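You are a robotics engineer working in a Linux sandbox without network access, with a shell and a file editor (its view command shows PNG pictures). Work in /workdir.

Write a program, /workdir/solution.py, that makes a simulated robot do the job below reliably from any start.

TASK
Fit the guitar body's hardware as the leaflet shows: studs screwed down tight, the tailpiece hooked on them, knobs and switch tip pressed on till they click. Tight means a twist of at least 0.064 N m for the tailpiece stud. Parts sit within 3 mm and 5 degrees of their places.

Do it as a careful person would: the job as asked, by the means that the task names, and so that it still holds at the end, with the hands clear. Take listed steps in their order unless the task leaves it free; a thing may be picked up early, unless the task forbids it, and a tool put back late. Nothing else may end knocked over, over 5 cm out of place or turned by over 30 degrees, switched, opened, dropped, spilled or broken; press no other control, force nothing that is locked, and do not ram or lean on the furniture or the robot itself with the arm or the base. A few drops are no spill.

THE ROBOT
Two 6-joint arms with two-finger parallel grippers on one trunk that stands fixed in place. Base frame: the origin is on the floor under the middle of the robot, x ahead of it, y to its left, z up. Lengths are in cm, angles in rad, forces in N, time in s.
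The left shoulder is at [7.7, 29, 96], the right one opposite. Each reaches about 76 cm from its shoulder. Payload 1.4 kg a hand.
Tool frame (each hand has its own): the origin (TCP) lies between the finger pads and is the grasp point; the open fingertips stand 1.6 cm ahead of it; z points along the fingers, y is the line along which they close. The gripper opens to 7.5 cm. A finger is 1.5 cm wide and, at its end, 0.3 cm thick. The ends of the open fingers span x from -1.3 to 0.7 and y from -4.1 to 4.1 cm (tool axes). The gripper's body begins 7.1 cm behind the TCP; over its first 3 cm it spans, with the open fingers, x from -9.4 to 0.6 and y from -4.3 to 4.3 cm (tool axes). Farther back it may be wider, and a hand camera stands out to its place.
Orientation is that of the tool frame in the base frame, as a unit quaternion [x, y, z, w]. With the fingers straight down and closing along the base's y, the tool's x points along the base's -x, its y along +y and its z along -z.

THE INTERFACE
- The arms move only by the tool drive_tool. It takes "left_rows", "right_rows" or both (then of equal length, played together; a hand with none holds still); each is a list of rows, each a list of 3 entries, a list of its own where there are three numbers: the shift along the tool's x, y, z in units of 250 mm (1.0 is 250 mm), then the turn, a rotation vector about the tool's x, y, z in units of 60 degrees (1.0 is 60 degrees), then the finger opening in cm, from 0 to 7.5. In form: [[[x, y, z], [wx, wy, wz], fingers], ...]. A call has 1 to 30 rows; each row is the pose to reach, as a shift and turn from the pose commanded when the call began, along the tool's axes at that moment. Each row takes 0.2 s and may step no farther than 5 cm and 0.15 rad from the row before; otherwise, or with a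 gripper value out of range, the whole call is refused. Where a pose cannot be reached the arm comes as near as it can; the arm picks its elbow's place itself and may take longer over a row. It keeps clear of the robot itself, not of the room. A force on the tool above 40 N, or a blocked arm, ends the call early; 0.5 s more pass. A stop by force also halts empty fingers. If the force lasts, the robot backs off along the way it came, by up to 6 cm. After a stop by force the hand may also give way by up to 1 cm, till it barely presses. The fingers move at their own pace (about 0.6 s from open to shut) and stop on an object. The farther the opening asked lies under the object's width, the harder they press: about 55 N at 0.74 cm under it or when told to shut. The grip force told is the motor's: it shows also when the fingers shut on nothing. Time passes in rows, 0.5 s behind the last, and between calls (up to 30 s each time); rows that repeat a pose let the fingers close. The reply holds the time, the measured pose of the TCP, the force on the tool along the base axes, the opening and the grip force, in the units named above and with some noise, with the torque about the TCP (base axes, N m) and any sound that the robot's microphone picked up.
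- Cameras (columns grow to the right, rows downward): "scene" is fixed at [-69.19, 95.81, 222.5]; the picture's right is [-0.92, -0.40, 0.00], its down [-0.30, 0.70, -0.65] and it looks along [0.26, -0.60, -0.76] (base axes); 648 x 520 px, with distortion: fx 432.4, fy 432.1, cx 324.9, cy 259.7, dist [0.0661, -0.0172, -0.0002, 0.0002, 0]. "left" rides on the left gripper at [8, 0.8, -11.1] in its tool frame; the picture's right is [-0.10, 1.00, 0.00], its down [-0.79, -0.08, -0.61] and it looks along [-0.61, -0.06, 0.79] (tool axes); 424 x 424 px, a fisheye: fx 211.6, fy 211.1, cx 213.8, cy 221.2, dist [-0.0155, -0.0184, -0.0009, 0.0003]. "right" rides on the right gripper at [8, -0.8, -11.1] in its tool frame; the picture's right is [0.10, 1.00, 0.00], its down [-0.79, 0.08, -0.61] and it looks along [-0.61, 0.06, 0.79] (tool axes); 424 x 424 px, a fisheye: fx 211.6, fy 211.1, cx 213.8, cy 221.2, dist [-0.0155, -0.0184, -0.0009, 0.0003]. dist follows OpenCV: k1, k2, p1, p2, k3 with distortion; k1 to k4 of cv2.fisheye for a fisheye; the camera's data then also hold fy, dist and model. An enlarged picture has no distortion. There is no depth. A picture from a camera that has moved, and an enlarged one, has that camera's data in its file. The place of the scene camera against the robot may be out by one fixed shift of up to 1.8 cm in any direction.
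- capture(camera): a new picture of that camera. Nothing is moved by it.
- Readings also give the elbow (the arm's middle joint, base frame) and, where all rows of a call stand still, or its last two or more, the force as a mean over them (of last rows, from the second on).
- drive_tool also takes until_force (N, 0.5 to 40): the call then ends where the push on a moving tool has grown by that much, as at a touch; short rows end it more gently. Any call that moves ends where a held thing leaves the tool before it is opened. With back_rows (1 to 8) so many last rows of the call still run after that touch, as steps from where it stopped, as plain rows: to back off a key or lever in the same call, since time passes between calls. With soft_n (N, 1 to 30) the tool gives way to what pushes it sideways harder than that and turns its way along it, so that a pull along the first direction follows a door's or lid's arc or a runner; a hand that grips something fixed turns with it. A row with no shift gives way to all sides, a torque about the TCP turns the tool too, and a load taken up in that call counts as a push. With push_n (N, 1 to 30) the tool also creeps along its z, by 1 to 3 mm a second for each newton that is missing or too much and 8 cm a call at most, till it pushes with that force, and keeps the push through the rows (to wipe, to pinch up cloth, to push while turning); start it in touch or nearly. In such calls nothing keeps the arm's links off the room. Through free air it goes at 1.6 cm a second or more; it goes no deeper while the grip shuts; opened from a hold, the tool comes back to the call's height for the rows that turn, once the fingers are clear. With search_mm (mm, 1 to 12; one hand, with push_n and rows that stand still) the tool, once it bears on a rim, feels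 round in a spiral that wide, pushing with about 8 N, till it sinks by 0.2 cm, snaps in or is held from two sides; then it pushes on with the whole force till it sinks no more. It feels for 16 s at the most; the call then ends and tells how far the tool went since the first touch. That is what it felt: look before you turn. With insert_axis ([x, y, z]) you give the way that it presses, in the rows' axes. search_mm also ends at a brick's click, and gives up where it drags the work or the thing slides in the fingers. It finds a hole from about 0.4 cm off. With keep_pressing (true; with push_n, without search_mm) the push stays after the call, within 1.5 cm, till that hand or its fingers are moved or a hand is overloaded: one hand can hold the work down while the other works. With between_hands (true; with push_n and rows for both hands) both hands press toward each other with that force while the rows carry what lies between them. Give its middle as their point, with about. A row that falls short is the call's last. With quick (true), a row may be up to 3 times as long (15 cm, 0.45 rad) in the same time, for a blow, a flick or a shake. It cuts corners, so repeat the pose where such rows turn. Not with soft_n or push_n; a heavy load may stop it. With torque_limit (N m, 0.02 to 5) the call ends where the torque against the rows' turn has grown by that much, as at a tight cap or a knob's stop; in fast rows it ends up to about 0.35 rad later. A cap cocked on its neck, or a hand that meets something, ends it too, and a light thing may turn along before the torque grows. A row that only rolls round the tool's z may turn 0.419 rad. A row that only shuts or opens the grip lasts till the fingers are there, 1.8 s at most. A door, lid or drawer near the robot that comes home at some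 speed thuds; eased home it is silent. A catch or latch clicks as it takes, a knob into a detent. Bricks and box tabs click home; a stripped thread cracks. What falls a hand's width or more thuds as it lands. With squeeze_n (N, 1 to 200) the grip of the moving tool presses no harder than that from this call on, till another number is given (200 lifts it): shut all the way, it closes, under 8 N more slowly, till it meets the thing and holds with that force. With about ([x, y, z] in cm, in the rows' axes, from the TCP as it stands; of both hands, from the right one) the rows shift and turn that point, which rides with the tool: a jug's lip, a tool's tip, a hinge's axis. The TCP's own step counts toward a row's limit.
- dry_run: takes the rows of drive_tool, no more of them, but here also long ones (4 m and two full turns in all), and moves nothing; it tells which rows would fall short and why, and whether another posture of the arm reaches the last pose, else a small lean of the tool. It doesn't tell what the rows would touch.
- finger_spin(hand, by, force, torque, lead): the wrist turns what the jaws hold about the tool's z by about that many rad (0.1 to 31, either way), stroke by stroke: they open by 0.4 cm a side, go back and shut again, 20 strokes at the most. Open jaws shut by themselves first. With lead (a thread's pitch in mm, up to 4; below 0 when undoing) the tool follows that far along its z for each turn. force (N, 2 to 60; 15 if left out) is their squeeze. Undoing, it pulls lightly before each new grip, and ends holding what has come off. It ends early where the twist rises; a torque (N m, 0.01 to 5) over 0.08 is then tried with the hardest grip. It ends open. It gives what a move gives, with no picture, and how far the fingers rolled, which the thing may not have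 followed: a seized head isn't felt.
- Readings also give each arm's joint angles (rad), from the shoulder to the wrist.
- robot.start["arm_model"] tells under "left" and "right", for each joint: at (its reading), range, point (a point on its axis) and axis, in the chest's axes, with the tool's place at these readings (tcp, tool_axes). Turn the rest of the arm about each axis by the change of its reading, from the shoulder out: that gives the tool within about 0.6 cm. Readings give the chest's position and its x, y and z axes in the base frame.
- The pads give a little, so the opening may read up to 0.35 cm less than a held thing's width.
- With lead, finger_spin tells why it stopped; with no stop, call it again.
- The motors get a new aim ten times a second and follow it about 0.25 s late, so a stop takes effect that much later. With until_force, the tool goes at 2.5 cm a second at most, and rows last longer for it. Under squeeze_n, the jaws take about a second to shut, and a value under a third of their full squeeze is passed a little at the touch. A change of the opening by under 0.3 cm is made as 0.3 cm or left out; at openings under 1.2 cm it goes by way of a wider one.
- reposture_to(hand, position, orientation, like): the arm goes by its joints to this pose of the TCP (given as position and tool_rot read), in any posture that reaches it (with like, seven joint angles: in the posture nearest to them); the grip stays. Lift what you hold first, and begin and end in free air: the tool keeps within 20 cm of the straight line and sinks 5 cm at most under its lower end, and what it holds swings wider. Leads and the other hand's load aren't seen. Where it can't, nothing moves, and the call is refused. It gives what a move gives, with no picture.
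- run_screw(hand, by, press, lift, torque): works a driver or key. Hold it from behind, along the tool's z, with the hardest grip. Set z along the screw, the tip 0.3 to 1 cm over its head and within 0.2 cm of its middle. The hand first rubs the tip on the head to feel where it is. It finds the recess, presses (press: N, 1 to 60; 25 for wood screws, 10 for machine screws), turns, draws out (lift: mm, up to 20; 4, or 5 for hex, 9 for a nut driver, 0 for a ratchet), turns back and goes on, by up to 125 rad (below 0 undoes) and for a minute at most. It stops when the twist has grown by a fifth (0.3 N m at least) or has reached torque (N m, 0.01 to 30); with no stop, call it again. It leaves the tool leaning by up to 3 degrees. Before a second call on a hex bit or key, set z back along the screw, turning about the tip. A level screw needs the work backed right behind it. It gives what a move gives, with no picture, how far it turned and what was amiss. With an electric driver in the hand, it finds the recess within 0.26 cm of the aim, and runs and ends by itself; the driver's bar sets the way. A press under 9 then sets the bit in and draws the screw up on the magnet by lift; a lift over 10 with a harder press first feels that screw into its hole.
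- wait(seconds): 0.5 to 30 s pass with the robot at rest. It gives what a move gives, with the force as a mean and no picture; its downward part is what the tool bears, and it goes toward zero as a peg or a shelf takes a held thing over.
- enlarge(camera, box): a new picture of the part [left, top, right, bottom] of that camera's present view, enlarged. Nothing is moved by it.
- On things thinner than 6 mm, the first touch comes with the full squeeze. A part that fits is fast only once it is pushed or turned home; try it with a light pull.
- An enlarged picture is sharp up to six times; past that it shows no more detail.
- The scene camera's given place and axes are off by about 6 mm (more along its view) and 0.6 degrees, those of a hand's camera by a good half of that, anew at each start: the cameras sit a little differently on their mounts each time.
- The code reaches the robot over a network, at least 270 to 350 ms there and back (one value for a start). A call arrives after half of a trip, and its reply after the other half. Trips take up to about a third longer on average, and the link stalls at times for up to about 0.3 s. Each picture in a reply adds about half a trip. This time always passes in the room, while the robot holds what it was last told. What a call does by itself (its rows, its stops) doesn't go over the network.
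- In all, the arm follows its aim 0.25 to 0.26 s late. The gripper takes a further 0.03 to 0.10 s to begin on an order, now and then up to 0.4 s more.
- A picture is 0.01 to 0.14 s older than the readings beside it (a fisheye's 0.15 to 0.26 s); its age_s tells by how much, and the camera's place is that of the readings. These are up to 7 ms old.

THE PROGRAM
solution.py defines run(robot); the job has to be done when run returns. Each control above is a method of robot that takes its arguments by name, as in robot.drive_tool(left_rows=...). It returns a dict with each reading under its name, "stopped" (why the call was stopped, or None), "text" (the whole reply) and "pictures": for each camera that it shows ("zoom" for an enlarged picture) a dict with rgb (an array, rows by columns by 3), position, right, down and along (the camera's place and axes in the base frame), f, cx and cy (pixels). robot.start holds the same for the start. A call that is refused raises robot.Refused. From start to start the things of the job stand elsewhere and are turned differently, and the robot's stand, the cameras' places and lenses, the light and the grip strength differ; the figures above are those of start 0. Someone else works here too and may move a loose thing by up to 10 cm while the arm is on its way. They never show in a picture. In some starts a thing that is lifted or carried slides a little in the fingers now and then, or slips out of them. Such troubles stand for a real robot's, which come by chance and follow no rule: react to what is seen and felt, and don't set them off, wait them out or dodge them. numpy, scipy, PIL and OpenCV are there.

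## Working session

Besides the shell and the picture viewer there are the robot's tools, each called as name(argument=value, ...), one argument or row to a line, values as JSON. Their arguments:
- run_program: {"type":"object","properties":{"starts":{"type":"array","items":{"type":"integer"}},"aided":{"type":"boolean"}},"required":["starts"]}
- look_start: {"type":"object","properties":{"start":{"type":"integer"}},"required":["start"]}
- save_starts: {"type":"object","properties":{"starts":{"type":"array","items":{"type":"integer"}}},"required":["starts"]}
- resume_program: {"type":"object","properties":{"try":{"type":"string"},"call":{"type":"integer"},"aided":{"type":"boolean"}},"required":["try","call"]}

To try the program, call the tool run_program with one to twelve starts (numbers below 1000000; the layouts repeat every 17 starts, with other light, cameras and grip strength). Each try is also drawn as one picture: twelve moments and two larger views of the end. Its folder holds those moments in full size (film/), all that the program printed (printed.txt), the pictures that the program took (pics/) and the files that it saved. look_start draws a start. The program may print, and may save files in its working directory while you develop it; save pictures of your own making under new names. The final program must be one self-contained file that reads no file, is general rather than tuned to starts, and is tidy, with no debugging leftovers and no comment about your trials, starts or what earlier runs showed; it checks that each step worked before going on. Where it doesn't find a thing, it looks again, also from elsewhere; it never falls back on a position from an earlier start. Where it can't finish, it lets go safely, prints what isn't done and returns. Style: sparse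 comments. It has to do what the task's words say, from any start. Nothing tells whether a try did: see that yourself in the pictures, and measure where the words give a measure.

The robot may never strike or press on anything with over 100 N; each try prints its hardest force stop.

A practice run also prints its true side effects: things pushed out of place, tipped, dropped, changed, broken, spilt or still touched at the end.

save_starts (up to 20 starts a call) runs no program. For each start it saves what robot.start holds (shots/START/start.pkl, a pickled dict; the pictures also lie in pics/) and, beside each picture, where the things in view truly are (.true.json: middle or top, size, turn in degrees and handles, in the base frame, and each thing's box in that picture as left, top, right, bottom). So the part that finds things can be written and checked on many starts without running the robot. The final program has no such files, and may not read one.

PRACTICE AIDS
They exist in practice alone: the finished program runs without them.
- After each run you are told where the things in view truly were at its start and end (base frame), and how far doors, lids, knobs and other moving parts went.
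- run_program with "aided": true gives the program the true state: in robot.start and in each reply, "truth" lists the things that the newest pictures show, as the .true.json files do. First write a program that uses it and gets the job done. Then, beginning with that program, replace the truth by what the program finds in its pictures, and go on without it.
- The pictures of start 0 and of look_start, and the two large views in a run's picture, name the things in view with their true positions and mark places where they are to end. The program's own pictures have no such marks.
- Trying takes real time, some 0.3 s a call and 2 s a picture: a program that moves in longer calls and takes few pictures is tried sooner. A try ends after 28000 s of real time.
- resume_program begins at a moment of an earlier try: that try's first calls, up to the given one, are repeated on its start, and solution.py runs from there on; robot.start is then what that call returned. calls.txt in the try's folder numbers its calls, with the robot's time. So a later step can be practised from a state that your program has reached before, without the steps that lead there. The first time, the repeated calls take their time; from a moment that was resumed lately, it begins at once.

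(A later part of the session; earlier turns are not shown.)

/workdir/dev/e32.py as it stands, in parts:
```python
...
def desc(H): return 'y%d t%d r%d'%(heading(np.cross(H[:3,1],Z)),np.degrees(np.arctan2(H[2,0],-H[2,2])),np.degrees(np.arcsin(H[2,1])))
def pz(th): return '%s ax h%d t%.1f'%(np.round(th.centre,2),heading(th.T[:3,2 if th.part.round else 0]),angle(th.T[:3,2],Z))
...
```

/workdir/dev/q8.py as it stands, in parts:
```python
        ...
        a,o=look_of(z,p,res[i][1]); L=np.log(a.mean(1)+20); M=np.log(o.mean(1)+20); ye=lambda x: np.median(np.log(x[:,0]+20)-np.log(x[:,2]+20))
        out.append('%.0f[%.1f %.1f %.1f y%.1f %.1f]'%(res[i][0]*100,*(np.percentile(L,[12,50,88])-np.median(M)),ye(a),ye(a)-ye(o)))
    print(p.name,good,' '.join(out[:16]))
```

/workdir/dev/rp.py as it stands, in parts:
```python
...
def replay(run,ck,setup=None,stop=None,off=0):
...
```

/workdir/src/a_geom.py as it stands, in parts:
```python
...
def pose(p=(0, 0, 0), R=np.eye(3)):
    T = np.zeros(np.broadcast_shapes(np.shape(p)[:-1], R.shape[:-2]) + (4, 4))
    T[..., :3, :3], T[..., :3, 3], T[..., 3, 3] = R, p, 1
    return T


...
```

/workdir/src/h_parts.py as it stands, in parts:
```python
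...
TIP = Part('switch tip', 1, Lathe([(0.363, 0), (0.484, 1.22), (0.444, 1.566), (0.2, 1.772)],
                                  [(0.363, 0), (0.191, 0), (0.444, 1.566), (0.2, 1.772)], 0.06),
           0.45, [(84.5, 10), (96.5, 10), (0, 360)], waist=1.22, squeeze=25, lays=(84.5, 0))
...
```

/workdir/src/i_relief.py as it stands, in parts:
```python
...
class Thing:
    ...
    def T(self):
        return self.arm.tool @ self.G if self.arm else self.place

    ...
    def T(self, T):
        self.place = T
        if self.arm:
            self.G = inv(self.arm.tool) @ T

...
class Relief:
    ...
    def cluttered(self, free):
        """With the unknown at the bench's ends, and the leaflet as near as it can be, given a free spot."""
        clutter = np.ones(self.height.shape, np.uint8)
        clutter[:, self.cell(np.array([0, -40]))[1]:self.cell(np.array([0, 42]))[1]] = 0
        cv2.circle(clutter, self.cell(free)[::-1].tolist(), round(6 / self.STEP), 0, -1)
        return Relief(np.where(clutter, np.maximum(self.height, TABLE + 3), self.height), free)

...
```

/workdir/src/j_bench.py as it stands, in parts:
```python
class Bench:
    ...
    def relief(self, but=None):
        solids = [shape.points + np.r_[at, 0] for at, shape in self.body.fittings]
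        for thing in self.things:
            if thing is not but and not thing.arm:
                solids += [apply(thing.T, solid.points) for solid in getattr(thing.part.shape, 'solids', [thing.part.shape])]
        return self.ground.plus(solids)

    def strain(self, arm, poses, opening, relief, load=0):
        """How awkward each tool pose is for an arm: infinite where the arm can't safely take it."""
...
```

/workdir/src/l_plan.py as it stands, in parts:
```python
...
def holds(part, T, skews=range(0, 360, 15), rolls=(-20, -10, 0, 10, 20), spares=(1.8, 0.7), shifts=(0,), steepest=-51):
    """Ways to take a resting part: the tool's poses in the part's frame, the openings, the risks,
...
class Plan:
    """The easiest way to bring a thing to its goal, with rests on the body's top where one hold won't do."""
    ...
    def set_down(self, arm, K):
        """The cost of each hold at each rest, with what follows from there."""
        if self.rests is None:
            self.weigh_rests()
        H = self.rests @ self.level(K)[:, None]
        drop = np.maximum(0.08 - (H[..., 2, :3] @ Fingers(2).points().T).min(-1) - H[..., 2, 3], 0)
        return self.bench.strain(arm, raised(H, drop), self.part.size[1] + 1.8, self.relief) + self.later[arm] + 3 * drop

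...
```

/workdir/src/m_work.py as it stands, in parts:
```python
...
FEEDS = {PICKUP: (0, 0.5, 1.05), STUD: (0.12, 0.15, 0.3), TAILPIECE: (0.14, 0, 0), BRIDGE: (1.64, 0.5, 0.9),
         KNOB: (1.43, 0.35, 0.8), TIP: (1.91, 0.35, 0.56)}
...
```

```bash
cd /workdir; cat src/m_work* src/n_job*
```

```text
# ---------------------------------------------------------------- handling

TIPS = np.array([0, 0, 1.5])
# The height at which a part meets its fitting, how far it must sink to be in, and how far it sinks freely.
FEEDS = {PICKUP: (0, 0.5, 1.05), STUD: (0.12, 0.15, 0.3), TAILPIECE: (0.14, 0, 0), BRIDGE: (1.64, 0.5, 0.9),
         KNOB: (1.43, 0.35, 0.8), TIP: (1.91, 0.35, 0.56)}


def height_on(part, T, goal):
    """How far above its goal a part sits on its fitting; None if it isn't on it."""
    error = gap(goal, part.nearest(T, goal))
    askew = np.degrees(norm(error[3:5 if part.round else 6]))
    on = norm(error[:2]) < 0.25 and askew < (9 if part.round else 4) and -0.4 < error[2] < (1.05 if part.round else 0.27)
    return error[2] if on else None


class Handler(Finder):
    def close_up(self, thing):
        return thing.centre, 1.2 + 1.2 * thing.part.shape.span

    def grab(self, thing, plan):
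        part = thing.part
        arm, K, opening, sound = plan.pick()
        self.use(arm)
        thing.shunned.append(thing.T @ K)
        arm.jaws(opening)
        hover = 0.35 + thing.points[:, 2].max() - apply(thing.T @ K, Fingers(0).points())[:, 2].min()
        self.travel(arm, raised(thing.T @ K, hover), 1)
        close, relief = self.view(arm, self.close_up(thing))[1], self.relief(thing)
        fit = self.refit(part, thing.T, [close], looseness(thing.T, 0.25, 3, 0.15), relief, 0.7)
        shown = (close.shows(thing.points) & ~relief.hides(thing.points + 0.15 * Z, close.eye)).mean()
        note('hover', self, thing, close, fit, shown)
        if fit.all_round(close) > (0.25 if shown > 0.9 else 0.35):
            thing.T = part.nearest(fit.T, thing.T)
        elif shown > 0.9:
            raise Trouble('the %s is not under the hand' % part.name)
        H = thing.T @ K
        arm.settle(raised(H, hover), [0.15, 0.15, 0.3, 1, 1, 2], TIPS, 3)
        arm.line(raised(H, 0.2))
        arm.feel(H, [0.08, 0.08, 0.05, 0.7, 0.7, 1.5], TIPS, 4)
        note('down', self, arm, H)
        arm.jaws(0, squeeze_n=part.squeeze)
        if arm.width < 0.6 * part.size.min():
            arm.jaws(opening)
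            arm.line(raised(arm.tool, 2))
            raise Trouble('the fingers missed the %s' % part.name)
        T, arm.held, thing.arm, thing.width, thing.sound = thing.T, thing, arm, arm.width, sound
        thing.T = T
        arm.line(raised(arm.tool, 2))
        thing.G = self.squeezed(thing)
        thing.taken, thing.score = thing.shunned.pop(), 1.5
        self.regard(thing, arm.picture(*self.close_up(thing)), 0.15)

    def squeezed(self, thing):
        """The pose in the hand after the pads have centred the part and turned it flat to themselves."""
        G, part = thing.G, thing.part
        if part.round:
            wide = abs(thing.width - part.size[2]) < abs(thing.width - part.size[0])
            ends = abs(G[1, 2]) > (0.5 if wide else 0.85)
            R = swing(G[:3, 2], np.sign(G[1, 2]) * Y if ends else unit(G[:3, 2] * [1, 0, 1]))
        else:
            R = swing(G[:3, 1], np.sign(G[1, 1]) * Y)
        pivot = apply(G, part.waist * Z)
        G = pose(pivot, R) @ pose(-pivot) @ G
        return pose(-part.centre(G)[1] * Y) @ G

    def regard(self, thing, shot, slack=0.05):
        """Finds the held part in the fingers, where it may have slid."""
        arm, part, T = thing.arm, thing.part, thing.T
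        if arm.width < 0.6 * part.size.min():
            self.release(thing, 3)
            self.forget(thing)
        aslant = max(norm(np.cross(T[:3, 2], unit(thing.centre - shot.eye))), 0.15) if part.round else 1
        relief, prior = self.relief(), spread(arm.tool, [slack, 0.05, slack, 1.5 * aslant, 25 * slack * aslant, 1.5 * aslant])
        fit = self.refit(part, T, [shot], prior, relief, 3 * slack + 0.1)
        score = fit.all_round(shot)
        note('regard', self, thing, shot, fit, score)
        if score < 0.4:
            prior, pivot = spread(arm.tool, [0.4, 0.1, 0.4, 5, 10, 5]), apply(arm.tool, 1.2 * Z)
            starts = [moved(T, np.r_[arm.tool[:3, :3] @ [x, 0, z], arm.tool[:3, 1] * a], pivot) for x, z, a in
                      zip(*combinations((-0.5, 0, 0.5), (-0.4, 0, 0.4), (-0.5, -0.25, 0, 0.25, 0.5)))]
            other = max((self.refit(part, U, [shot], prior, relief) for U in starts), key=lambda f: f.all_round(shot))
            note('regard', self, thing, shot, other, other.all_round(shot))
            if other.all_round(shot) > max(score + 0.1, 0.45):
                fit, score = other, other.all_round(shot)
        if score > 0.32:
            thing.T = part.nearest(fit.T, T)
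        thing.sound &= score > 0.32 and abs(thing.G[1, 2]) < 0.12 and (part.round or abs(thing.G[1, 0]) < 0.12)

    def watch(self, thing):
        self.regard(thing, self.view(thing.arm, self.close_up(thing))[1])

    def release(self, thing, rise=2.5):
        arm = thing.arm
        T, thing.arm, arm.held = thing.T, None, None
        thing.T = T
        arm.jaws(min(max(arm.width, thing.width) + 0.9, 7.5))
        arm.line(raised(arm.tool, rise))

    def carry(self, thing, T):
        G = thing.G
        self.travel(thing.arm, T @ inv(G), 1)
        self.watch(thing)
        if norm(gap(G, thing.G) * [1, 1, 1, 3, 3, 3]) > 0.5:
            raise Trouble('the %s slid in the fingers' % thing.part.name)

    def holding(self, thing, T):
        """The tool pose that has the held thing at T."""
        return thing.part.nearest(T, thing.T) @ inv(thing.G)

    def lay(self, thing, T):
        """Sets the held thing down on the body's top, to be taken anew."""
        arm = thing.arm
        self.carry(thing, raised(T, 1.2))
        H = self.holding(thing, T)
        H = raised(H, max(0, 0.05 - self.relief().clearance(apply(H, Fingers(arm.width + 0.9).points()), 0).min()))
        arm.line(raised(H, 0.2))
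        arm.feel(H, [0.3, 0.3, 0.05, 2, 2, 5], TIPS)
        if thing.part is TIP and T[2, 2] > 0.97:
            arm.push(arm.tool, -3 * Z, thing.G[:3, 3])
            arm.relax()
        note('lay', self, thing)
        self.release(thing)
        thing.eyes = []

    def feed(self, thing, goal):
        """Lowers the held part into or onto its fitting, as far as it goes under a light push."""
        arm, part = thing.arm, thing.part
        mouth, enough, depth = FEEDS[part]
        fine = np.array([0.04, 0.04, 0.07, 0.8, 0.8, 4 if part.round else 0.3])

        def at(z, offset=0):
            return self.holding(thing, pose(offset + (z - goal[2, 3]) * Z) @ goal)

        self.carry(thing, raised(goal, mouth + 1 - goal[2, 3]))
        across = unit(arm.tool[:3, 1] * [1, 1, 0])
        for a, b in ((0, 0), (1, 0), (-1, 0), (2, 0), (-2, 0), (0, 1), (0, -1))[:5 + 2 * (thing.failures > 0)]:
            offset = 0.11 * (a * np.cross(across, Z) + b * across)
            arm.line(at(mouth + 0.3, offset))
            arm.settle(at(mouth + 0.25, offset), 2 * fine, thing.G[:3, 3], 4)
            self.watch(thing)
            if not thing.sound:
                break
            arm.settle(at(mouth + 0.15, offset), fine, thing.G[:3, 3], 8)
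            for z in np.linspace(mouth - 0.1, mouth - depth, 2 + int(depth / 0.3)):
                arm.feel(at(z, offset * (z > mouth - enough)), fine * (1 if z > mouth - enough else 2), thing.G[:3, 3])
                note('feed', self, thing, goal, z)
                if thing.T[2, 3] > z + 0.2:
                    break
            for force in (3, 6):
                if force == 3 or thing.T[2, 3] > mouth - max(enough, depth - 0.4):
                    arm.push(at(thing.T[2, 3], offset), -force * Z, thing.G[:3, 3])
                    arm.relax()
                    note('feed', self, thing, goal, -force)
            self.watch(thing)
            if thing.T[2, 3] < mouth - enough and norm((thing.T - goal)[:2, 3]) < 0.45:
                if part in CLICKS:
                    self.click(arm, thing, at(thing.T[2, 3]), thing.G[:3, 3], CLICKS[part])
                return self.release(thing)
            arm.line(raised(arm.tool, max(0.1, mouth + 0.3 - thing.T[2, 3])))
        thing.sound = False
        raise Trouble('the %s did not go in' % part.name)

    def click(self, arm, thing, H, point, most):
        """Bears down harder and harder from the pose H, until the thing is heard to snap on."""
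        arm.heard = ''
        with suppress(Trouble):
            for force in range(7, most + 1, 6):
                arm.push(raised(H, np.clip(gap(H, arm.tool)[2], -0.6, 0)), -force * Z, point)
                note('press', self, arm, H, force)
                if 'snap' in arm.heard:
                    break
        arm.relax()
        thing.clicked |= 'snap' in arm.heard

    def hook(self, thing, goal):
        """Slides the tailpiece's slots onto the necks of the studs, gently enough not to shift the body."""
        arm, fine = thing.arm, np.array([0.04, 0.1, 0.03, 0.7, 0.4, 0.5])

        def at(y, z):
            return self.holding(thing, pose([0, y, z]) @ goal)

        self.carry(thing, pose([0, 1.7, 1.8]) @ goal)
        for z in (0, 0.07, -0.06, 0.13):
            arm.line(at(1.7, 0.3))
            arm.feel(at(1.6, z + 0.05), 2 * fine, thing.G[:3, 3], 4)
            self.watch(thing)
            arm.feel(at(1.5, z), fine, thing.G[:3, 3], 6)
            with suppress(Trouble):
                for y in (1.15, 0.8, 0.45, 0.1):
                    arm.feel(at(y, z), fine, thing.G[:3, 3])
                    note('feed', self, thing, goal, y)
                    if thing.T[1, 3] > goal[1, 3] + y + 0.3:
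                        break
            for force in (2, 4):
                arm.push(at(thing.T[1, 3] - goal[1, 3], z), -force * Y, thing.G[:3, 3])
                note('feed', self, thing, goal, -force)
            arm.relax()
            self.watch(thing)
            if thing.T[1, 3] < goal[1, 3] + 0.15:
                return self.release(thing)
            arm.line(at(1.7, z), 0.6)
        thing.sound = False
        raise Trouble('the tailpiece did not go on')

    def inspect(self, arm, thing, goal, close=None):
        """How far above its goal a part sits on its fitting."""
        part, relief = thing.part, self.relief(thing)
        close = close or self.view(arm, self.close_up(thing))[1]
        fits = [self.refit(part, raised(goal, height), [close], spread(goal, [0.06, 0.06, 0.3, 2, 2, 1.5]), relief)
                for height in (0, 0.35, 0.7, 1.05)]
        fit = max(fits, key=lambda f: f.all_round(close))
        note('inspect', self, thing, goal, close, fit)
        height = height_on(part, fit.T, goal)
        thing.fitted = height is not None and fit.all_round(close) > (0.5 if part is TIP else 0.33)
        if not thing.fitted:
            raise Trouble('the %s is not seen in its place' % part.name)
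        thing.T = fit.T
        return height

    def screw(self, thing, goal):
        """Turns a stud down, stroke by stroke, until the wrist's lag and torque show twice that the fingers slip."""
        options, relief = [], self.relief(thing)
        for arm in self.arms:
            out = heading(goal[:3, 3] - arm.cal.shoulder)
            for lean in (0, 3, 6, 9, 12):
                R = turn(level(out - 90), lean) @ facing(out + np.linspace(97, -97, 10), 0)
                H = pose(goal[:3, 3] + 1.47 * Z - R @ [-0.05, 0, 1.7], R)
                options.append((np.minimum(self.strain(arm, H, 2.6, relief), 50).mean() + lean / 8, arm, H))
        _, arm, H = min(options, key=lambda o: o[0])
        self.use(arm)
        arm.jaws(2.6)
        self.travel(arm, raised(H[0], 2.2), 1)
        height, twists, tight = max(self.inspect(arm, thing, goal), 0), thing.twists, False
        arm.line(raised(H[0], height))
        arm.settle(raised(H[0], height), [0.12, 0.12, 0.1, 2, 2, 5], TIPS, 3)

        def stroke(poses, **options):
            path = [arm.q]
            for T in poses:
                path.append(arm.reach(T, path[-1], arm.way))
            reply = arm.follow(path[2:], quick=True, **options)
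            note('stroke', self, arm, options)
            return np.inf if reply['stopped'] else 10 * (arm.q[5] - arm.aim[5]) + arm.twist

        for _ in range(18):
            arm.jaws(0, squeeze_n=30)
            if arm.width < 0.9:
                break
            lower = max(height - 0.068, 0)
            twists.append(stroke(raised(H, np.linspace(height, lower, len(H)) - 0.08), free=False))
            height, tight = lower, len(twists) > 1 and min(twists[-2:]) > np.clip(min(twists) + 0.26, 0.42, 0.57)
            if tight:
                break
            arm.jaws(2.6)
            stroke(raised(H[::-1], height))
        arm.jaws(2.6)
        arm.line(raised(arm.tool, 2.5))
        return self.inspect(arm, thing, goal) < 0.22 and tight

    def press(self, thing, goal):
        """Presses on a part with shut fingers until it clicks."""
        R = facing(*combinations(range(-180, 180, 15), (-12, -6, 0)))
        H, relief, options = hand(apply(goal, thing.part.size * Z), R, 0), self.relief(thing), []
        for arm in self.arms:
            cost = self.strain(arm, H, 0, relief, 37) + 5 * abs(R[:, 2, 0]) + (arm is not self.busy) + shunning(H, thing.shunned)
            options.append((cost.min(), arm, H[cost.argmin()]))
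        _, arm, H = min(options, key=lambda o: o[0])
        self.use(arm)
        thing.shunned.append(H)
        arm.jaws(0, squeeze_n=20)
        self.travel(arm, raised(H, 3), 1)
        height = max(self.inspect(arm, thing, goal), 0.1)
        arm.line(raised(H, height + 0.3))
        arm.settle(raised(H, height + 0.15), [0.06, 0.06, 0.1, 2, 2, 5], TIPS, 5)
        arm.feel(raised(H, height - 0.1), [0.06, 0.06, 0.1, 2, 2, 5], TIPS, 2)
        self.click(arm, thing, raised(H, height), TIPS, 37)
        arm.line(raised(H, 3))
        return self.inspect(arm, thing, goal) < (0.3 if thing.clicked else 0.05)


# ---------------------------------------------------------------- the job

class Seat:
    """A place on the body, the thing meant for it, and whether that has been made fast there."""

    def __init__(self, part, at, z):
        self.part, self.goal, self.thing, self.plan, self.fast = part, pose(np.r_[at, z]), None, None, False

    @property
    def done(self):
        return self.fast and self.thing.fitted


class Fitter(Handler):
    def __init__(self, robot):
        super().__init__(robot)
        self.seats = [Seat(part, at, z) for part, places, z in (
            (PICKUP, CAVITIES, -1.2), (STUD, BUSHINGS, -0.92), (TAILPIECE, [(0, 8.92)], 0.14),
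            (BRIDGE, [POSTS.mean(0)], 0.7), (KNOB, POTS, 0.31), (TIP, [SWITCH], 0.76)) for at in places]

    def sits(self, thing, goal):
        """Whether a thing is on its fitting, by a look from one side or another."""
        for _ in range(2):
            arm = self.nearer(goal[:3, 3])
            self.use(arm)
            self.travel(arm, self.viewpoint(arm, thing.part.centre(goal), 13 + 0.6 * thing.part.shape.span, 1, thing.eyes[-2:]))
            thing.eyes.append(arm.camera[:3, 3])
            with suppress(Trouble):
                self.inspect(arm, thing, goal)
                return True
        return False

    def fetch(self, seat):
        """Takes up a thing for a seat, unless the last one turns out to sit there."""
        last = thing = seat.thing
        if not (last in self.things and last.near(seat.goal[:3, 3], 2)):
            thing = seat.thing = self.find(seat.part, last.centre if last else self.busy.tool[:3, 3])
        if thing.near(seat.goal[:3, 3], 1) and self.sits(thing, seat.goal):
            return
        self.locate(thing)
        thing.fitted = height_on(seat.part, thing.T, seat.goal) is not None
        if not thing.fitted:
            if thing is not last or not seat.plan:
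                mouth, _, depth = FEEDS[seat.part]
                seat.plan = Plan(self, thing, pose(np.r_[seat.goal[:2, 3], mouth - depth]))
            seat.fast = thing.clicked = False
            self.grab(thing, seat.plan)

    def advance(self, seat):
        """Takes the next step toward filling a seat."""
        thing, part = seat.thing, seat.part
        if thing and thing.arm:
            arm, (T, final) = thing.arm, seat.plan.place()
            if not final:
                return self.lay(thing, T)
            (self.hook if part is TAILPIECE else self.feed)(thing, T)
            thing.fitted = True
            if thing.clicked or not part.round:
                seat.fast = self.inspect(arm, thing, seat.goal) < 0.3
        elif thing and thing.fitted:
            seat.fast = not part.round or (self.screw if part is STUD else self.press)(thing, seat.goal)
        else:
            self.fetch(seat)

    def fill(self, seat):
        patience = 45
        while not seat.done:
            patience -= 1
            if patience < 0:
                raise Hopeless('the %s would not go into its place' % seat.part.name)
            try:
                if self.blind > 1:
                    self.reorient(self.busy)
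                self.advance(seat)
            except (Trouble, self.robot.Refused) as trouble:
                print('Trying again:', trouble)
                patience -= 2
                self.recover(seat.thing)

    def recover(self, thing):
        if thing:
            thing.failures += 1
            thing.eyes.append(self.busy.camera[:3, 3])
        if thing and thing.arm:
            with suppress(Trouble):
                thing.arm.jaws(0)
                self.watch(thing)

    def review(self):
        """Looks whether everything is still in its place."""
        for side in (0, 1):
            seats = [seat for seat in self.seats if (seat.goal[1, 3] > 1) == side]
            arm, middle = self.busy, np.mean([seat.goal[:3, 3] for seat in seats], 0)
            with suppress(Trouble):
                self.travel(arm, self.viewpoint(arm, middle, 24, 8))
                self.view(arm)
            for seat in seats:
                with suppress(Trouble):
                    self.inspect(arm, seat.thing, seat.goal, arm.picture(*self.close_up(seat.thing)))

    def work(self):
        self.survey()
        for seat in self.seats:
            self.fill(seat)
        self.review()
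        for seat in self.seats:
            self.fill(seat)

    def leave(self):
        """Puts down whatever is still held and takes both hands away."""
        for seat in self.seats:
            thing = seat.thing
            if thing and thing.arm:
                thing.sound = False
                with suppress(Trouble, self.robot.Refused):
                    self.lay(thing, seat.plan.place()[0])
            if thing and thing.arm:
                with suppress(Trouble, self.robot.Refused):
                    drop = self.relief().clearance(thing.points, 0).min()
                    thing.arm.line(raised(thing.arm.tool, -max(drop - 0.2, 0)))
                    self.release(thing)
        for arm in self.arms:
            for _ in range(2):
                with suppress(Trouble, self.robot.Refused):
                    self.park(arm)


def run(robot):
    fitter = Fitter(robot)
    try:
        fitter.work()
    except Hopeless as reason:
        print('Giving up:', reason)
    fitter.leave()
    undone = [seat.part.name for seat in fitter.seats if not seat.done]
    print('Not fitted: ' + ', '.join(undone) if undone else 'All the hardware is fitted.')
```

```bash
cd /workdir; cat src/f_arm* src/k_find*; cat dev/rp.py dev/e32.py dev/e33.py dev/e34.py dev/v.sh
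```

```text
# ---------------------------------------------------------------- arms

SLACK = np.array([6, 25, 14, 13, 13, 13]) / 1000     # half of each joint's dead band
SAG = np.array([0, -4, -1, -1, 0, 0]) / 1000         # its middle
SUBSETS = [np.flatnonzero([k >> j & 1 for j in range(6)]) for k in range(1, 64)]


class Fingers:
    """The outline of the fingertips in the tool frame."""

    def __init__(self, width):
        self.half = width / 2

    def edges(self, eye):
        outer = np.vstack([stroke([0.62, 0.31, 1.3], [0.58, 0.72, -0.9], Y, 0.15),
                           stroke([0.59, 0.07, 1.57], [0.59, 0.25, 1.57], Z, 0.04)])
        inner = np.vstack([stroke([0.45, 0.014, 1.6], [-0.55, 0.014, 1.6], -Y, 0.2),
                           stroke([-1.1, 0.02, 1.15], [-3.4, 0.07, -1.9], -Y, 0.4)])
        return np.vstack([shifted(np.vstack([outer, inner]) if self.half - side * eye[1] > 0.5 else outer,
                                  [0, self.half]) * [1, side, 1] for side in (-1, 1)])

    def points(self):
        """Points all over the hand, its camera and the wrist."""
        z = np.array([1.7, 1.3, 0.9, 0.45, 0, -0.6, -1.2, -2, -2.8, -3.6, -4.4, -5.2, -6])
        back, thick = np.interp(z, [-7.1, -1.2, 1.7], [-9.4, -3, -0.75]), np.interp(z, [-6, -1.2, 1.7], [1.6, 0.8, 0.3])
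        finger = np.vstack([np.c_[x + 0 * z, self.half + y * thick, z] for x in (back, 0.65) for y in (0, 1)]
                           + [np.c_[x * back, self.half + thick, z][::2] for x in (0, 0.5)])
        body = [loop(rounded(10, width, 0) - [4.4, 0], z, step)[:, 0] for z, width, step in
                ((-7.1, 9, 1.2), (-10, 11, 1.5), (-14, 9, 4), (-19, 8, 4), (-26, 8, 4))]
        camera = [(x, y, z) for x, z in ((4, -10.5), (7, -10), (8.5, -10.8), (9.8, -11.8), (10.5, -14))
                  for y in np.linspace(-2.5, 2.5, 5)]
        return np.vstack([finger, finger * [1, -1, 1], camera] + body)

    def hulls(self):
        levels = [(1.62, -0.8, 0.3), (-1.15, -3.0, 0.8), (-7.2, -9.4, 4.0)]
        rings = [np.array([(x, self.half + y, z) for x in (0.66, back) for y in (0, thick)]) for z, back, thick in levels]
        fingers = [np.vstack(rings[k:k + 2]) * [1, side, 1] for k in (0, 1) for side in (-1, 1)]
        return fingers + [np.array([(x, y, z) for x in (1.2, -9.4) for y in (-7, 7) for z in (-6.6, -16)])]


class Arm:
    def __init__(self, robot, side, base):
        self.robot, self.side, self.grip, self.held, self.heard = robot, side, 7.5, None, ''
        self.chain = Chain(robot.start['arm_model'][side], robot.start['chest position'])
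        self.cal = Calibration(self.chain, base)
        self.q, self.way = np.array(robot.start[side + '_joint angles'])[JOINTS], np.zeros(6)
        self.read(robot.start)
        self.aim, self.edges, self.adrift = self.q.copy(), SAG + np.outer([-1, 1], SLACK), False
        self.lens = robot.start['pictures'][side]
        self.mount = inv(self.chain.tool(self.q)) @ frame([self.lens[k] for k in ('right', 'down', 'along')],
                                                         self.lens['position'])

    def read(self, reply):
        q = np.array(reply[self.side + '_joint angles'])[JOINTS]
        T, J, _ = self.chain.forward(q)
        q += J[:3].T @ np.linalg.solve(J[:3] @ J[:3].T + 800 * np.eye(3), reply[self.side + '_position'] - T[:3, 3])
        self.q = q
        self.width, self.twist = reply[self.side + '_gripper_width'], reply[self.side + '_torque'][2]
        self.heard += str(reply.get('heard') or '')
        return reply

    @property
    def tool(self):
        return self.cal.predict(self.q, self.way)[0]

    @property
    def camera(self):
        return self.tool @ self.mount

    def send(self, aims, **options):
        """Commands a list of joint angles, in as many rows and calls as they need."""
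        steps = [self.aim]
        for aim in aims:
            d = gap(self.chain.tool(steps[-1]), self.chain.tool(aim))
            count = max(norm(d[:3]) / 4.5, norm(d[3:]) / (0.42 if options.get('quick') else 0.135))
            steps += list(np.linspace(steps[-1], aim, int(count) + 2)[1:])
        for first in range(1, len(steps), 30):
            origin = inv(self.chain.tool(self.aim))
            shifts = [origin @ self.chain.tool(aim) for aim in steps[first:first + 30]]
            rows = [[list(D[:3, 3] / 25), list(log(D[:3, :3]) * 3 / np.pi), self.grip] for D in shifts]
            reply = self.read(self.robot.drive_tool(**{self.side + '_rows': rows}, **options))
            self.aim, short = steps[first:first + 30][-1], re.search(r'out of reach.*?row (\d+)', reply['text'])
            if reply['stopped']:
                self.aim, self.adrift = self.q.copy(), True
                break
            if short:
                self.aim, self.adrift = steps[first + int(short[1]) - 1], True
                raise Trouble('the %s arm fell short' % self.side)
        return reply

    def anchor(self):
        """Commands the aim outright, since after a stop the commanded pose is known only roughly."""
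        aim = self.q + np.clip(self.aim - self.q, *self.edges)
        T = self.chain.tool(aim)
        with suppress(self.robot.Refused):
            self.read(self.robot.reposture_to(hand=self.side, position=list(T[:3, 3]), like=list(np.insert(aim, 2, 0)),
                                              orientation=list(Rotation.from_matrix(T[:3, :3]).as_quat())))
            self.aim, self.adrift = aim, False

    def follow(self, path, hold=2, free=True, **options):
        """Moves freely along joint angles, each joint led by its dead band, and eases off at the end."""
        start, last, way, aims = self.q, self.q, np.zeros(6), []
        for q in path:
            moving = abs(q - last) > 0.001
            turned = np.where(moving, np.sign(q - last), way)
            lead = np.where(turned > 0, self.edges[1], np.where(turned < 0, self.edges[0], self.aim - self.q))
            if (turned != way).any():
                aims.append(last + lead - turned * 0.3 * SLACK)
            way, last = turned, np.where(moving, q, last)
            aims.append(last + lead)
        self.way = np.where(way, way, self.way)
        reply = self.send(aims + aims[-1:] * hold + [aims[-1] - 0.5 * way * SLACK], **options)
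        short = last - self.q
        if not free:
            return reply
        if reply['stopped'] or abs(short).max() > 0.06:
            self.send([self.q + np.clip(self.aim - self.q, *self.edges)])
            self.adrift = True
            raise Trouble('the %s arm was held up (%s)' % (self.side, reply['stopped']))
        stuck = abs(self.q - start) < 0.0008
        change = np.where(stuck, way * 0.002 + short * 0.4, short * 0.4)
        self.edges += np.array([way < 0, way > 0]) * np.clip(change, -0.005, 0.005)
        self.edges = np.clip(self.edges, SAG + np.outer([-2, 0.1], SLACK), SAG + np.outer([-0.1, 2], SLACK))
        return reply

    def reach(self, T, near, way):
        q = self.cal.solve(T, near, way)
        if q is None or self.chain.room(q) < 0:
            raise Trouble('a pose is out of reach')
        return q

    def path(self, T, step=2.5):
        """Joint angles along a straight line."""
        here = self.tool
        d, path = gap(here, T), [self.q]
        for share in np.linspace(0, 1, int(max(norm(d[:3]), 28 * norm(d[3:])) / step) + 2)[1:]:
            q = self.reach(moved(here, share * d), path[-1], self.way)
            path.append(self.reach(moved(here, share * d), q, np.where(abs(q - self.q) > 0.004, np.sign(q - self.q), self.way)))
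        return path[1:]

    def line(self, T, step=2.5, **options):
        return self.follow(self.path(T, step), **options)

    def settle(self, T, within, point=(0, 0, 0), tries=12):
        """Nudges the joints that help most, until a point of the tool is in place.

        within holds the errors allowed: along x, y, z in cm, and about them in degrees.
        """
        within = np.r_[within[:3], np.radians(within[3:])]
        for _ in range(tries):
            here, J = self.cal.predict(self.q, self.way)
            scale = lever(here[:3, :3] @ point) / within[:, None]
            error, J = scale @ gap(here, T), scale @ J
            if norm(error) < 1:
                return True
            best = np.inf
            for joints in SUBSETS:
                A = J[:, joints]
                step = np.linalg.solve(A.T @ A + 100 * np.eye(len(joints)), A.T @ error)
                cost = norm(error - A @ step) ** 2 + norm(A * 0.0015) ** 2
                if cost < best and abs(step).min() > 0.0005:
                    best, change = cost, np.bincount(joints, step, 6)
            if best == np.inf:
                return True
            lash = -self.cal.x[18:24] * (np.sign(change) - self.way) * (change != 0)
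            self.follow([self.q + np.sign(change) * np.maximum(abs(change + lash), 0.0011)], hold=1)
        return False

    def push(self, T, force, point):
        """Bears with a force on what holds a point of the tool near the pose T."""
        q = self.path(T)[-1]
        here, J = self.cal.predict(q, self.way)
        bend = (lever(here[:3, :3] @ point) @ J)[:3].T @ force / 100 / STIFFNESS
        aim = q + SAG + bend + np.clip(3 * bend, -SLACK, SLACK)
        return self.send(list(np.linspace(self.aim, aim, 4)[1:]) + [aim] * 2)

    def relax(self):
        self.send(list(np.linspace(self.aim, self.q + SAG, 4)[1:]) + [self.q + SAG])

    def feel(self, T, within, point, tries=3):
        """Settles where something may be in the way, which must not be taken for the joints' friction."""
        edges = self.edges.copy()
        try:
            return self.settle(T, within, point, tries)
        finally:
            self.edges = edges

    def jaws(self, width, **options):
        self.grip = width
        return self.send([self.aim] * 3, **options)

    def picture(self, at=None, span=3.0, fingers=True):
        """The whole view, or the part of it that is span cm wide about a point."""
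        if at is None:
            picture = self.robot.capture(camera=self.side)['pictures'][self.side]
        else:
            whole = Shot(self.lens, self.camera)
            half = np.clip(whole.scale(at) * span / 2, 12, 130)
            u = np.clip(whole.project(at), half, whole.size - half)
            box = [int(round(v)) for v in np.r_[u - half, u + half]]
            picture = self.robot.enlarge(camera=self.side, box=box)['pictures']['zoom']
        shot = Shot(picture, self.camera)
        for hull in Fingers(self.width).hulls() if fingers else ():
            shot.block(apply(self.tool, hull), 3)
        return shot


# ---------------------------------------------------------------- finding the parts

SPOTS = np.array([(x, y * side, z) for spots, z in ((((-11, 27), (5, 30), (20, 27)), TABLE),
                                                   (((-9, 41), (10, 41), (18, 11), (-16, 12)), TABLE), (((0, 8),), 0))
                  for side in (1, -1) for x, y in spots])


def leans(T):
    return 12 < angle(T[:3, 2], Z) < 75


def looseness(T, shift, degrees, rise=0.03):
    """How far a resting part may be from its pose T; heights are known best on the body."""
    lean = 5 if leans(T) else 1
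    return spread(np.eye(4), [shift, shift, rise if T[2, 3] > -0.5 else max(rise, 0.12), lean, lean, degrees])


def looks_like(part, T, shot):
    """Tells the small parts apart by their shades, taken against what lies round them."""
    hull = cv2.convexHull(np.round(shot.project(apply(T, part.shape.points))).astype(np.int32))
    mask, n = cv2.fillConvexPoly(np.zeros(shot.seen.shape, np.uint8), hull, 1), 2 * int(0.15 * shot.scale(part.centre(T))) + 1
    inner, near, far = [m * shot.seen > 0.5 for m in (cv2.erode(mask, np.ones((n, n))), cv2.dilate(mask, np.ones((n, n))),
                                                     cv2.dilate(mask, np.ones((4 * n, 4 * n))))]
    if min(inner.sum(), (far & ~near).sum()) < 8:
        return False
    light = np.log(shot.rgb.mean(2) + 20)
    dark, bright = np.percentile(light[inner], [12, 88]) - np.median(light[far & ~near])
    return {STUD: bright - dark > 0.4 and dark < -0.2, KNOB: dark < -0.35, TIP: dark > -0.2 and bright - dark < 0.45}[part]


class Finder(Bench):
    def __init__(self, robot):
        super().__init__(robot)
        self.eyes, self.duds, self.lost = {}, [], 0

    def floor(self):
        """The surfaces that a part can rest on."""
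        return self.ground.plus([thing.points for thing in self.things if thing.part in BOARDS])

    def refit(self, part, T, shots, prior, relief, reach=0.4):
        """Fits a part to pictures, with little trust in the distance that a small one's size suggests."""
        ray = np.r_[part.centre(T) - shots[0].eye, 0, 0, 0]
        prior = prior - (0.8 if part in LARGE else 0.975) * np.outer(ray, ray) / (ray @ inv(prior) @ ray)
        return Fit(Among(part.shape, T, relief), T, shots, prior, np.geomspace(reach, 0.05, 5), part.centre(T))

    def matches(self, part, shot, point, radius, count=4, but=None):
        """Resting poses of a part that would show near a point in a picture, the best fitting first."""
        floor, relief, guesses, found = self.floor(), self.relief(but), [], []
        railed = part in (TAILPIECE, BRIDGE)
        for z in (TABLE,) if part in BOARDS else (TABLE, TABLE + KNOB_BOARD.brow, TABLE + PARTS_BOARD.brow, 0):
            for top in (z, RAILS) if railed and z == TABLE + PARTS_BOARD.brow else (z,):
                spot = shot.on_level(shot.project(point), top + part.brow) - part.brow * Z
                if (abs(floor.at(grid(spot - radius - 0.5, spot + radius + 0.5, 0.4, 0)) - z) < 0.25).any():
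                    guesses += likely_poses(part, shot, spot, radius, count)
        for T in guesses:
            centre, z = part.centre(T), part.floor(T)
            under = floor.at(centre, 0.3)
            if abs(under - z) < 0.3:
                T = pose((shot.eye - centre) * (under - z) / (shot.eye - centre)[2]) @ T
            fit = self.refit(part, T, [shot], looseness(T, 0.3, 8), relief)
            points = apply(fit.T, (part.shape.points - part.middle) * [0.8, 0.8, 1] + part.middle)
            sunk = (floor.at(points) - points[:, 2]).max() > 0.3
            if leans(T):
                afloat = floor.at(centre, 1.5) < z + 0.3
            elif railed and abs(under - TABLE - PARTS_BOARD.brow) < 0.1:
                afloat = abs(z - RAILS) > 0.1
            else:
                afloat = z > under + 0.3
            taken = any(norm(part.centre(fit.T)[:2] - at) < 0.5 for at, _ in self.body.fittings)
            score = fit.all_round(shot) / part.contrast - 0.15 * sunk - 0.1 * afloat - 0.3 * taken
            if score > 0.2:
                found.append((score - 0.17 * (part in SMALL and not looks_like(part, fit.T, shot)), fit.T))
        return sorted(found, key=lambda f: -f[0]) or [(0, np.eye(4))]

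    def missing(self, part):
        return max(part.count - sum(thing.part is part and thing.score > 0.5 for thing in self.things), 0)

    def known(self, point):
        return (any(thing.near(point, 0.6) for thing in self.things if thing.part not in BOARDS)
                or any(norm(point[:2] - at) < 1.3 for at, _ in self.body.fittings))

    def nearer(self, point):
        return min(self.arms, key=lambda arm: norm((arm.cal.shoulder - point)[:2]) - 12 * (arm is self.busy))

    def leads(self, shot, spot):
        """Points of a whole view that are worth a close-up, with the parts that may lie there."""
        floor, levels = self.floor(), np.arange(0, TABLE - 0.1, -0.2)[:, None]
        for part in filter(self.missing, LARGE):
            for score, T in self.matches(part, shot, spot, 13, 3):
                if score > 0.36:
                    yield part.centre(T), (part,)
        for score, point in specks(shot, spot, 14, 14) if any(map(self.missing, SMALL)) else ():
            line = shot.eye + (point - shot.eye) * (levels + 0.6 - shot.eye[2]) / (point - shot.eye)[2]
            point = line[np.argmax(floor.at(line) > levels[:, 0] - 0.1)]
            on_bench = -21.5 < point[0] < (32 if abs(point[1]) > 23 else 23) and -50 < point[1] < 38.6 + self.lost
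            if score > 0.095 and on_bench and (point[2] < 0 or self.lost):
                yield point, SMALL

    def scan(self, spot):
        """Looks over the bench round a spot, from a new side if it has been seen before."""
        arm, eyes = self.nearer(spot), self.eyes.setdefault(tuple(spot), [])
        self.use(arm)
        self.travel(arm, self.viewpoint(arm, spot, 27, 7, eyes[-2:]))
        shot = self.view(arm)[0]
        eyes.append(shot.eye)
        for part in BOARDS:
            old = [thing for thing in self.things if thing.part is part]
            score, T = self.matches(part, shot, spot, 13, 4, *old)[0]
            if score > max([0.55] + [thing.score for thing in old]):
                self.things = [thing for thing in self.things if thing not in old] + [Thing(part, T, score)]
        for point, parts in self.leads(shot, spot):
            if self.known(point) or sum(norm(point - p) < 1 for p in self.duds) >= len(eyes):
                continue
            close = arm.picture(point, 2.5 + 1.1 * max(part.shape.span for part in parts))
            score, T, part = max(((*self.matches(part, close, point, 1.4)[0], part) for part in parts), key=lambda m: m[0])
            note('lead', self, close, point, part, score, T)
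            if score > 0.43 and not self.known(part.centre(T)):
                self.things.append(Thing(part, part.nearest(T, np.eye(4)), score))
            else:
                self.duds.append(point)

    def survey(self):
        """Looks over both sides of the bench, and farther round as long as parts are missing."""
        for spot in SPOTS[:6]:
            with suppress(Trouble):
                self.scan(spot)
        unseen = list(range(6, len(SPOTS) - 2))
        while unseen and any(map(self.missing, LARGE + SMALL)):
            fellows = [t.centre for t in self.things if t.part.count > 1 and self.missing(t.part)] or [self.busy.tool[:3, 3]]
            i = min(unseen, key=lambda i: norm(SPOTS[i] - fellows, axis=1).min() + 30 * (SPOTS[i, 1] * fellows[0][1] < 0))
            unseen.remove(i)
            with suppress(Trouble):
                self.scan(SPOTS[i])

    def prune(self):
        """Drops sightings that are clearly poorer than as many others of their kind as the job has."""
        self.things = [thing for thing in self.things
                       if sum(t.part is thing.part and t.score > thing.score + 0.1 for t in self.things) < thing.part.count]

    def doubt(self, thing):
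        """Drops the least certain sighting that hems a thing in; if it is a real part, it is sought again later."""
        near = [t for t in self.things if t is not thing and t.part not in BOARDS and t.score < 1 and t.near(thing.centre, 6)]
        if near:
            self.things.remove(min(near, key=lambda t: t.score))

    def find(self, part, near):
        """A loose part of a kind; if none is known, it is sought all over the bench, first near a point."""
        self.prune()
        order = norm(SPOTS - near, axis=1)
        for _ in range(2 * len(SPOTS)):
            loose = [thing for thing in self.things if thing.part is part and not thing.fitted]
            if loose:
                return min(loose, key=lambda t: t.centre[0] + 60 * t.failures - 100 * min(t.score, 0.55) - 100 * t.near(near, 1))
            spot = SPOTS[order.argmin()]
            order[order.argmin()] += 45
            with suppress(Trouble):
                self.scan(spot)
        raise Hopeless('no %s is to be seen' % part.name)

    def glance(self, thing):
        """The likeliest pose of a resting thing in a close view from a new side, with its score."""
        arm, part = self.nearer(thing.centre), thing.part
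        self.use(arm)
        self.travel(arm, self.viewpoint(arm, thing.centre, 12 + part.shape.span * 0.6, 1, thing.eyes[-2:]))
        whole, close = self.view(arm, (thing.centre, 3 + 1.1 * part.shape.span))
        for board in self.things:
            if board.part in BOARDS and board.near(thing.centre, 5):
                fit = self.refit(board.part, board.T, [whole], looseness(board.T, 0.3, 1), self.relief(board), 0.8)
                board.T = fit.T if fit.support > 0.55 else board.T
        fit = self.refit(part, thing.T, [close], spread(np.eye(4), [0.3, 0.3, 0.2, 6, 6, 8]), self.relief(thing), 0.6)
        stayed = fit.all_round(close) / part.contrast - (0.2 if part is TIP else 0.08), fit.T
        score, T = max(self.matches(part, close, thing.centre, 1.8, 7, thing)[0], stayed, key=lambda m: m[0])
        note('locate', self, thing, close, score, T)
        return score, T

    def locate(self, thing):
        """Looks at a resting thing until its pose is plain, and forgets it if it is not there."""
        score, T = self.glance(thing)
        for least in (0, 0.3):
            if least <= score < 0.5:
                thing.eyes.append(self.busy.camera[:3, 3])
                score, T = max((score, T), self.glance(thing), key=lambda m: m[0])
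        if score < 0.36:
            self.forget(thing)
        thing.T, thing.score = thing.part.nearest(T, thing.T), max(score, thing.score)

    def forget(self, thing):
        self.lost, self.duds = 8, []
        self.things.remove(thing)
        raise Trouble('the %s is gone' % thing.part.name)
# replay a run offline from a checkpoint: replay(run, ck, notes)
import sys,glob,os,numpy as np
def replay(run,ck,setup=None,stop=None,off=0):
    d=sorted(glob.glob('/workdir/runs/%s*'%run))[0]; G={'__name__':'sol'}
    exec(compile(open(d+'/solution.py').read(),'sol','exec'),G)
    st,L=G['load'](d+'/log.pkl')
    class End(BaseException): pass
    class R:
        start=st; n=0
        class Refused(Exception): pass
        def __getattr__(s,name):
            def call(**kw):
                if s.n>=len(L) or (stop and s.n+off>=stop): raise End
                n,k,r=L[s.n]; s.n+=1; assert n==name,(s.n,n,name); return r
            return call
    r=R(); G['checkpoint']=lambda *a:None
    if ck is None: b=G['boot'](r); k=0
    else: b=G['restore'](r,os.path.basename(d)+'/s%d'%ck); r.n=b.robot.n-off; k=ck
    if setup: setup(G,b)
    try: G['play'](b,k)
    except End: pass
    return G,b
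def near_truth(b,th):
    if not hasattr(b,'B') and any(t['name']=='guitar body' for t in b.robot.truth): b.B=body_at(b.robot.truth)
    ts=[t for t in b.robot.truth if 'centre' in t and t['name'].endswith(th.part.name)]
    if not ts or not hasattr(b,'B'): return ''
    t=min(ts,key=lambda t:norm(np.array(t['centre'])-b.B-th.centre)); return 'true-est %s y%d t%d'%(np.round(np.array(t['centre'])-b.B-th.centre,2),t['yaw'],t['tilt'])
def desc(H): return 'y%d t%d r%d'%(heading(np.cross(H[:3,1],Z)),np.degrees(np.arctan2(H[2,0],-H[2,2])),np.degrees(np.arcsin(H[2,1])))
def pz(th): return '%s ax h%d t%.1f'%(np.round(th.centre,2),heading(th.T[:3,2 if th.part.round else 0]),angle(th.T[:3,2],Z))
def _lead(b,close,point,part,score,T):
    if score>.3: print('  lead',part.name,'%.2f'%score,np.round(part.centre(T),1))
def _locate(b,th,close,score,T):
    t=Thing(th.part,T); print('  locate',th.part.name,'%.2f'%score,pz(t),near_truth(b,t),'#%d'%b.robot.n); show('loc %.2f'%score,close,[(th.part.shape,T)])
def _hover(b,th,close,fit,shown):
    print('  hover %.2f shown %.2f'%(fit.all_round(close),shown),np.round(deg(fit.x),2)); show('hover',close,[(th.part.shape,fit.T)])
def _regard(b,th,shot,fit,score):
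    A=th.arm; d=gap(th.G,inv(A.tool)@fit.T); print('  regard %.2f w%.2f'%(score,A.width),np.round(deg(d),2),near_truth(b,Thing(th.part,fit.T)),'#%d'%b.robot.n); show('reg %.2f'%score,shot,[(th.part.shape,fit.T),(b.body,np.eye(4))])
def _sight(arm,fit,shots):
    if fit.support<.5 or norm(fit.x[:3])>.25: print('      sight %s %.2f n=%d' % (arm.side[0], fit.support, len(fit.hits)), np.round(deg(fit.x), 2))
NOTES.update(lead=_lead,locate=_locate,hover=_hover,regard=_regard,sight=_sight,
  down=lambda b,A,H: print('  down',np.round(deg(gap(H,A.tool)),2)),
  pick=lambda s,cost,arm,K,o,r: print('  pick %s %.1f %s o%.1f %s'%(arm.side[0],cost,desc(s.thing.T@K),o,'s'*int(r))))
def boot(robot):
    b=Fitter(Tap(robot)); tr=robot.start.get('truth',[])
    if any(t['name']=='guitar body' for t in tr): b.B=body_at(tr)
    return b
def _feed(b,th,goal,z): print('   feed %.2f'%z,np.round(deg(gap(th.part.nearest(goal,th.T),th.T)),2),'z %.2f'%th.T[2,3],np.round(b.robot.r[th.arm.side+'_force']),'#%d'%b.robot.n)
def _inspect(b,th,goal,close,fit):
    print('  inspect %.2f'%fit.all_round(close),np.round(deg(gap(goal,fit.T)),2),near_truth(b,Thing(th.part,fit.T)),'#%d t%d'%(b.robot.n,b.robot.t)); show('insp',close,[(th.part.shape,fit.T),(b.body,np.eye(4))])
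NOTES.update(feed=_feed,inspect=_inspect,stroke=lambda b,A,o: o and print('%.0f/%.2f'%((A.q[5]-A.aim[5])*1000,A.twist),end=' '),
  press=lambda b,A,H,f: print('   press',f,np.round(gap(H,A.tool)[:3],2),np.round(b.robot.r[A.side+'_force']),A.heard))
NOTES['straighten']=lambda off,th: print('   straighten',np.round(off,2),'z %.2f'%th.T[2,3])
def play(b,first=0,only=None):
    try:
        if first==0 and not b.things:
            b.survey(); print('survey',[(t.part.name,round(float(t.score),2)) for t in b.things]); checkpoint(b,'s0')
        for k,s in list(enumerate(b.seats))[first:]:
            if only and k not in only: continue
            print('== seat',k,s.part.name,'real %d'%(time.time()-T0)); b.fill(s); checkpoint(b,'s%d'%(k+1))
        if not only:
            print('== review'); b.review()
            for s in b.seats: b.fill(s)
    except Hopeless as e: print('HOPELESS',e)
    b.leave(); print('undone',[s.part.name for k,s in enumerate(b.seats) if not s.done and (not only or k in only)],'real %d'%(time.time()-T0))
T0=time.time()
_fill=Fitter.recover
def _recover(b,th):
    b.troubles=getattr(b,'troubles',0)+1
    if b.troubles>LIMIT or time.time()-T0>2100: raise Hopeless('too many troubles')
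    _fill(b,th)
Fitter.recover=_recover; LIMIT=7
NOTES['lay']=lambda b,th: print('  lay',pz(th),desc(th.arm.tool))
Thing.clicked=False
@guarded
def run(robot):
    play(boot(robot))
@guarded
def run(robot):
    play(boot(robot),0,(0,1,9))
#!/bin/bash
# v.sh run from-pattern lines
f=$(ls -d /workdir/runs/$1* | head -1)/log.txt
awk -v p="$2" 'f||$0~p{f=1;print}' $f | sed 's/  */ /g; s/\[ /[/g; s/ \]/]/g; s/true-est/te/; s/\b0\.\([0-9]\)/.\1/g' | uniq | head -${3:-60} | cut -c1-${4:-140}
```

```bash
cd /workdir/dev; cat > t63.py <<'E'
from rp import *
G,b=replay('051',2,lambda G,b:G.update(play=(lambda f:lambda b,k:f(b,9))(G['play'])),stop=314)
globals().update({k:v for k,v in G.items() if k not in('G','b','sys')})
s=b.seats[9]; th=s.thing; print(pz(th), th.score)
mouth,_,depth=FEEDS[TIP]
pl=Plan(b,th,pose(np.r_[s.goal[:2,3],mouth-depth]))
shifts = np.array([-3.5, -2.7, -1.8, -1, 0, 1, 1.8, 2.7]) * 0.3
for arm in b.arms:
    K,o,risk,sound=holds(TIP,th.T,rolls=(-8,0,8),shifts=shifts,steepest=-57)
    H=th.T@K; rel=b.relief(th).cluttered(th.centre); c=b.strain(arm,H,o,rel)
    ok=np.flatnonzero(c<np.inf); print(arm.side,len(K),len(ok))
    if len(ok):
        sd=pl.set_down(arm,K[ok])
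        for i,r in zip(ok,sd): print(desc(H[i]),'%.1f %.1f'%(c[i],risk[i]),np.round(K[i][:3,3],2),r.min())
E
time python3 t63.py
```

```text
== seat 9 switch tip real 0
  locate switch tip 0.56 [ 24.73 -35.53  -3.99] ax h-29 t86.3 true-est [-0.13 -0.02 -0.01] y43 t85 #310
Trying again: no hold of the switch tip will do
      sight r 0.00 n=0 [0. 0. 0. 0. 0. 0.]
  locate switch tip 0.59 [ 24.79 -35.55  -3.99] ax h-30 t85.3 true-est [-0.19 -0.   -0.01] y43 t85 #313
Trying again: no hold of the switch tip will do
[ 24.79 -35.55  -3.99] ax h-30 t85.3 0.7071911936837488
left 19110 0
right 19110 14
y-15 t-54 r0 4.9 5.3 [-1.46  0.24 -0.65] inf
y-15 t-54 r0 5.6 4.6 [-1.41  0.28 -0.42] inf
y-15 t-54 r0 7.0 3.8 [-1.36  0.33 -0.16] inf
y-15 t-54 r0 9.7 3.0 [-1.31  0.37  0.08] inf
y-15 t-54 r0 4.9 6.0 [-1.46  0.24 -0.65] inf
y-15 t-54 r0 5.6 5.3 [-1.41  0.28 -0.42] inf
y-15 t-54 r0 7.0 4.5 [-1.36  0.33 -0.16] inf
y-15 t-54 r0 9.7 3.7 [-1.31  0.37  0.08] inf
y0 t-54 r0 5.0 5.3 [-1.54  0.   -0.  ] inf
y0 t-54 r0 5.7 4.5 [-1.46  0.1   0.2 ] inf
y0 t-54 r0 7.9 3.6 [-1.31  0.19  0.46] inf
y0 t-54 r0 5.0 6.0 [-1.54  0.   -0.  ] inf
y0 t-54 r0 5.7 5.2 [-1.46  0.1   0.2 ] inf
y0 t-54 r0 7.9 4.3 [-1.31  0.19  0.46] inf
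real	0m8.163s
user	0m7.528s
sys	0m0.673s
```

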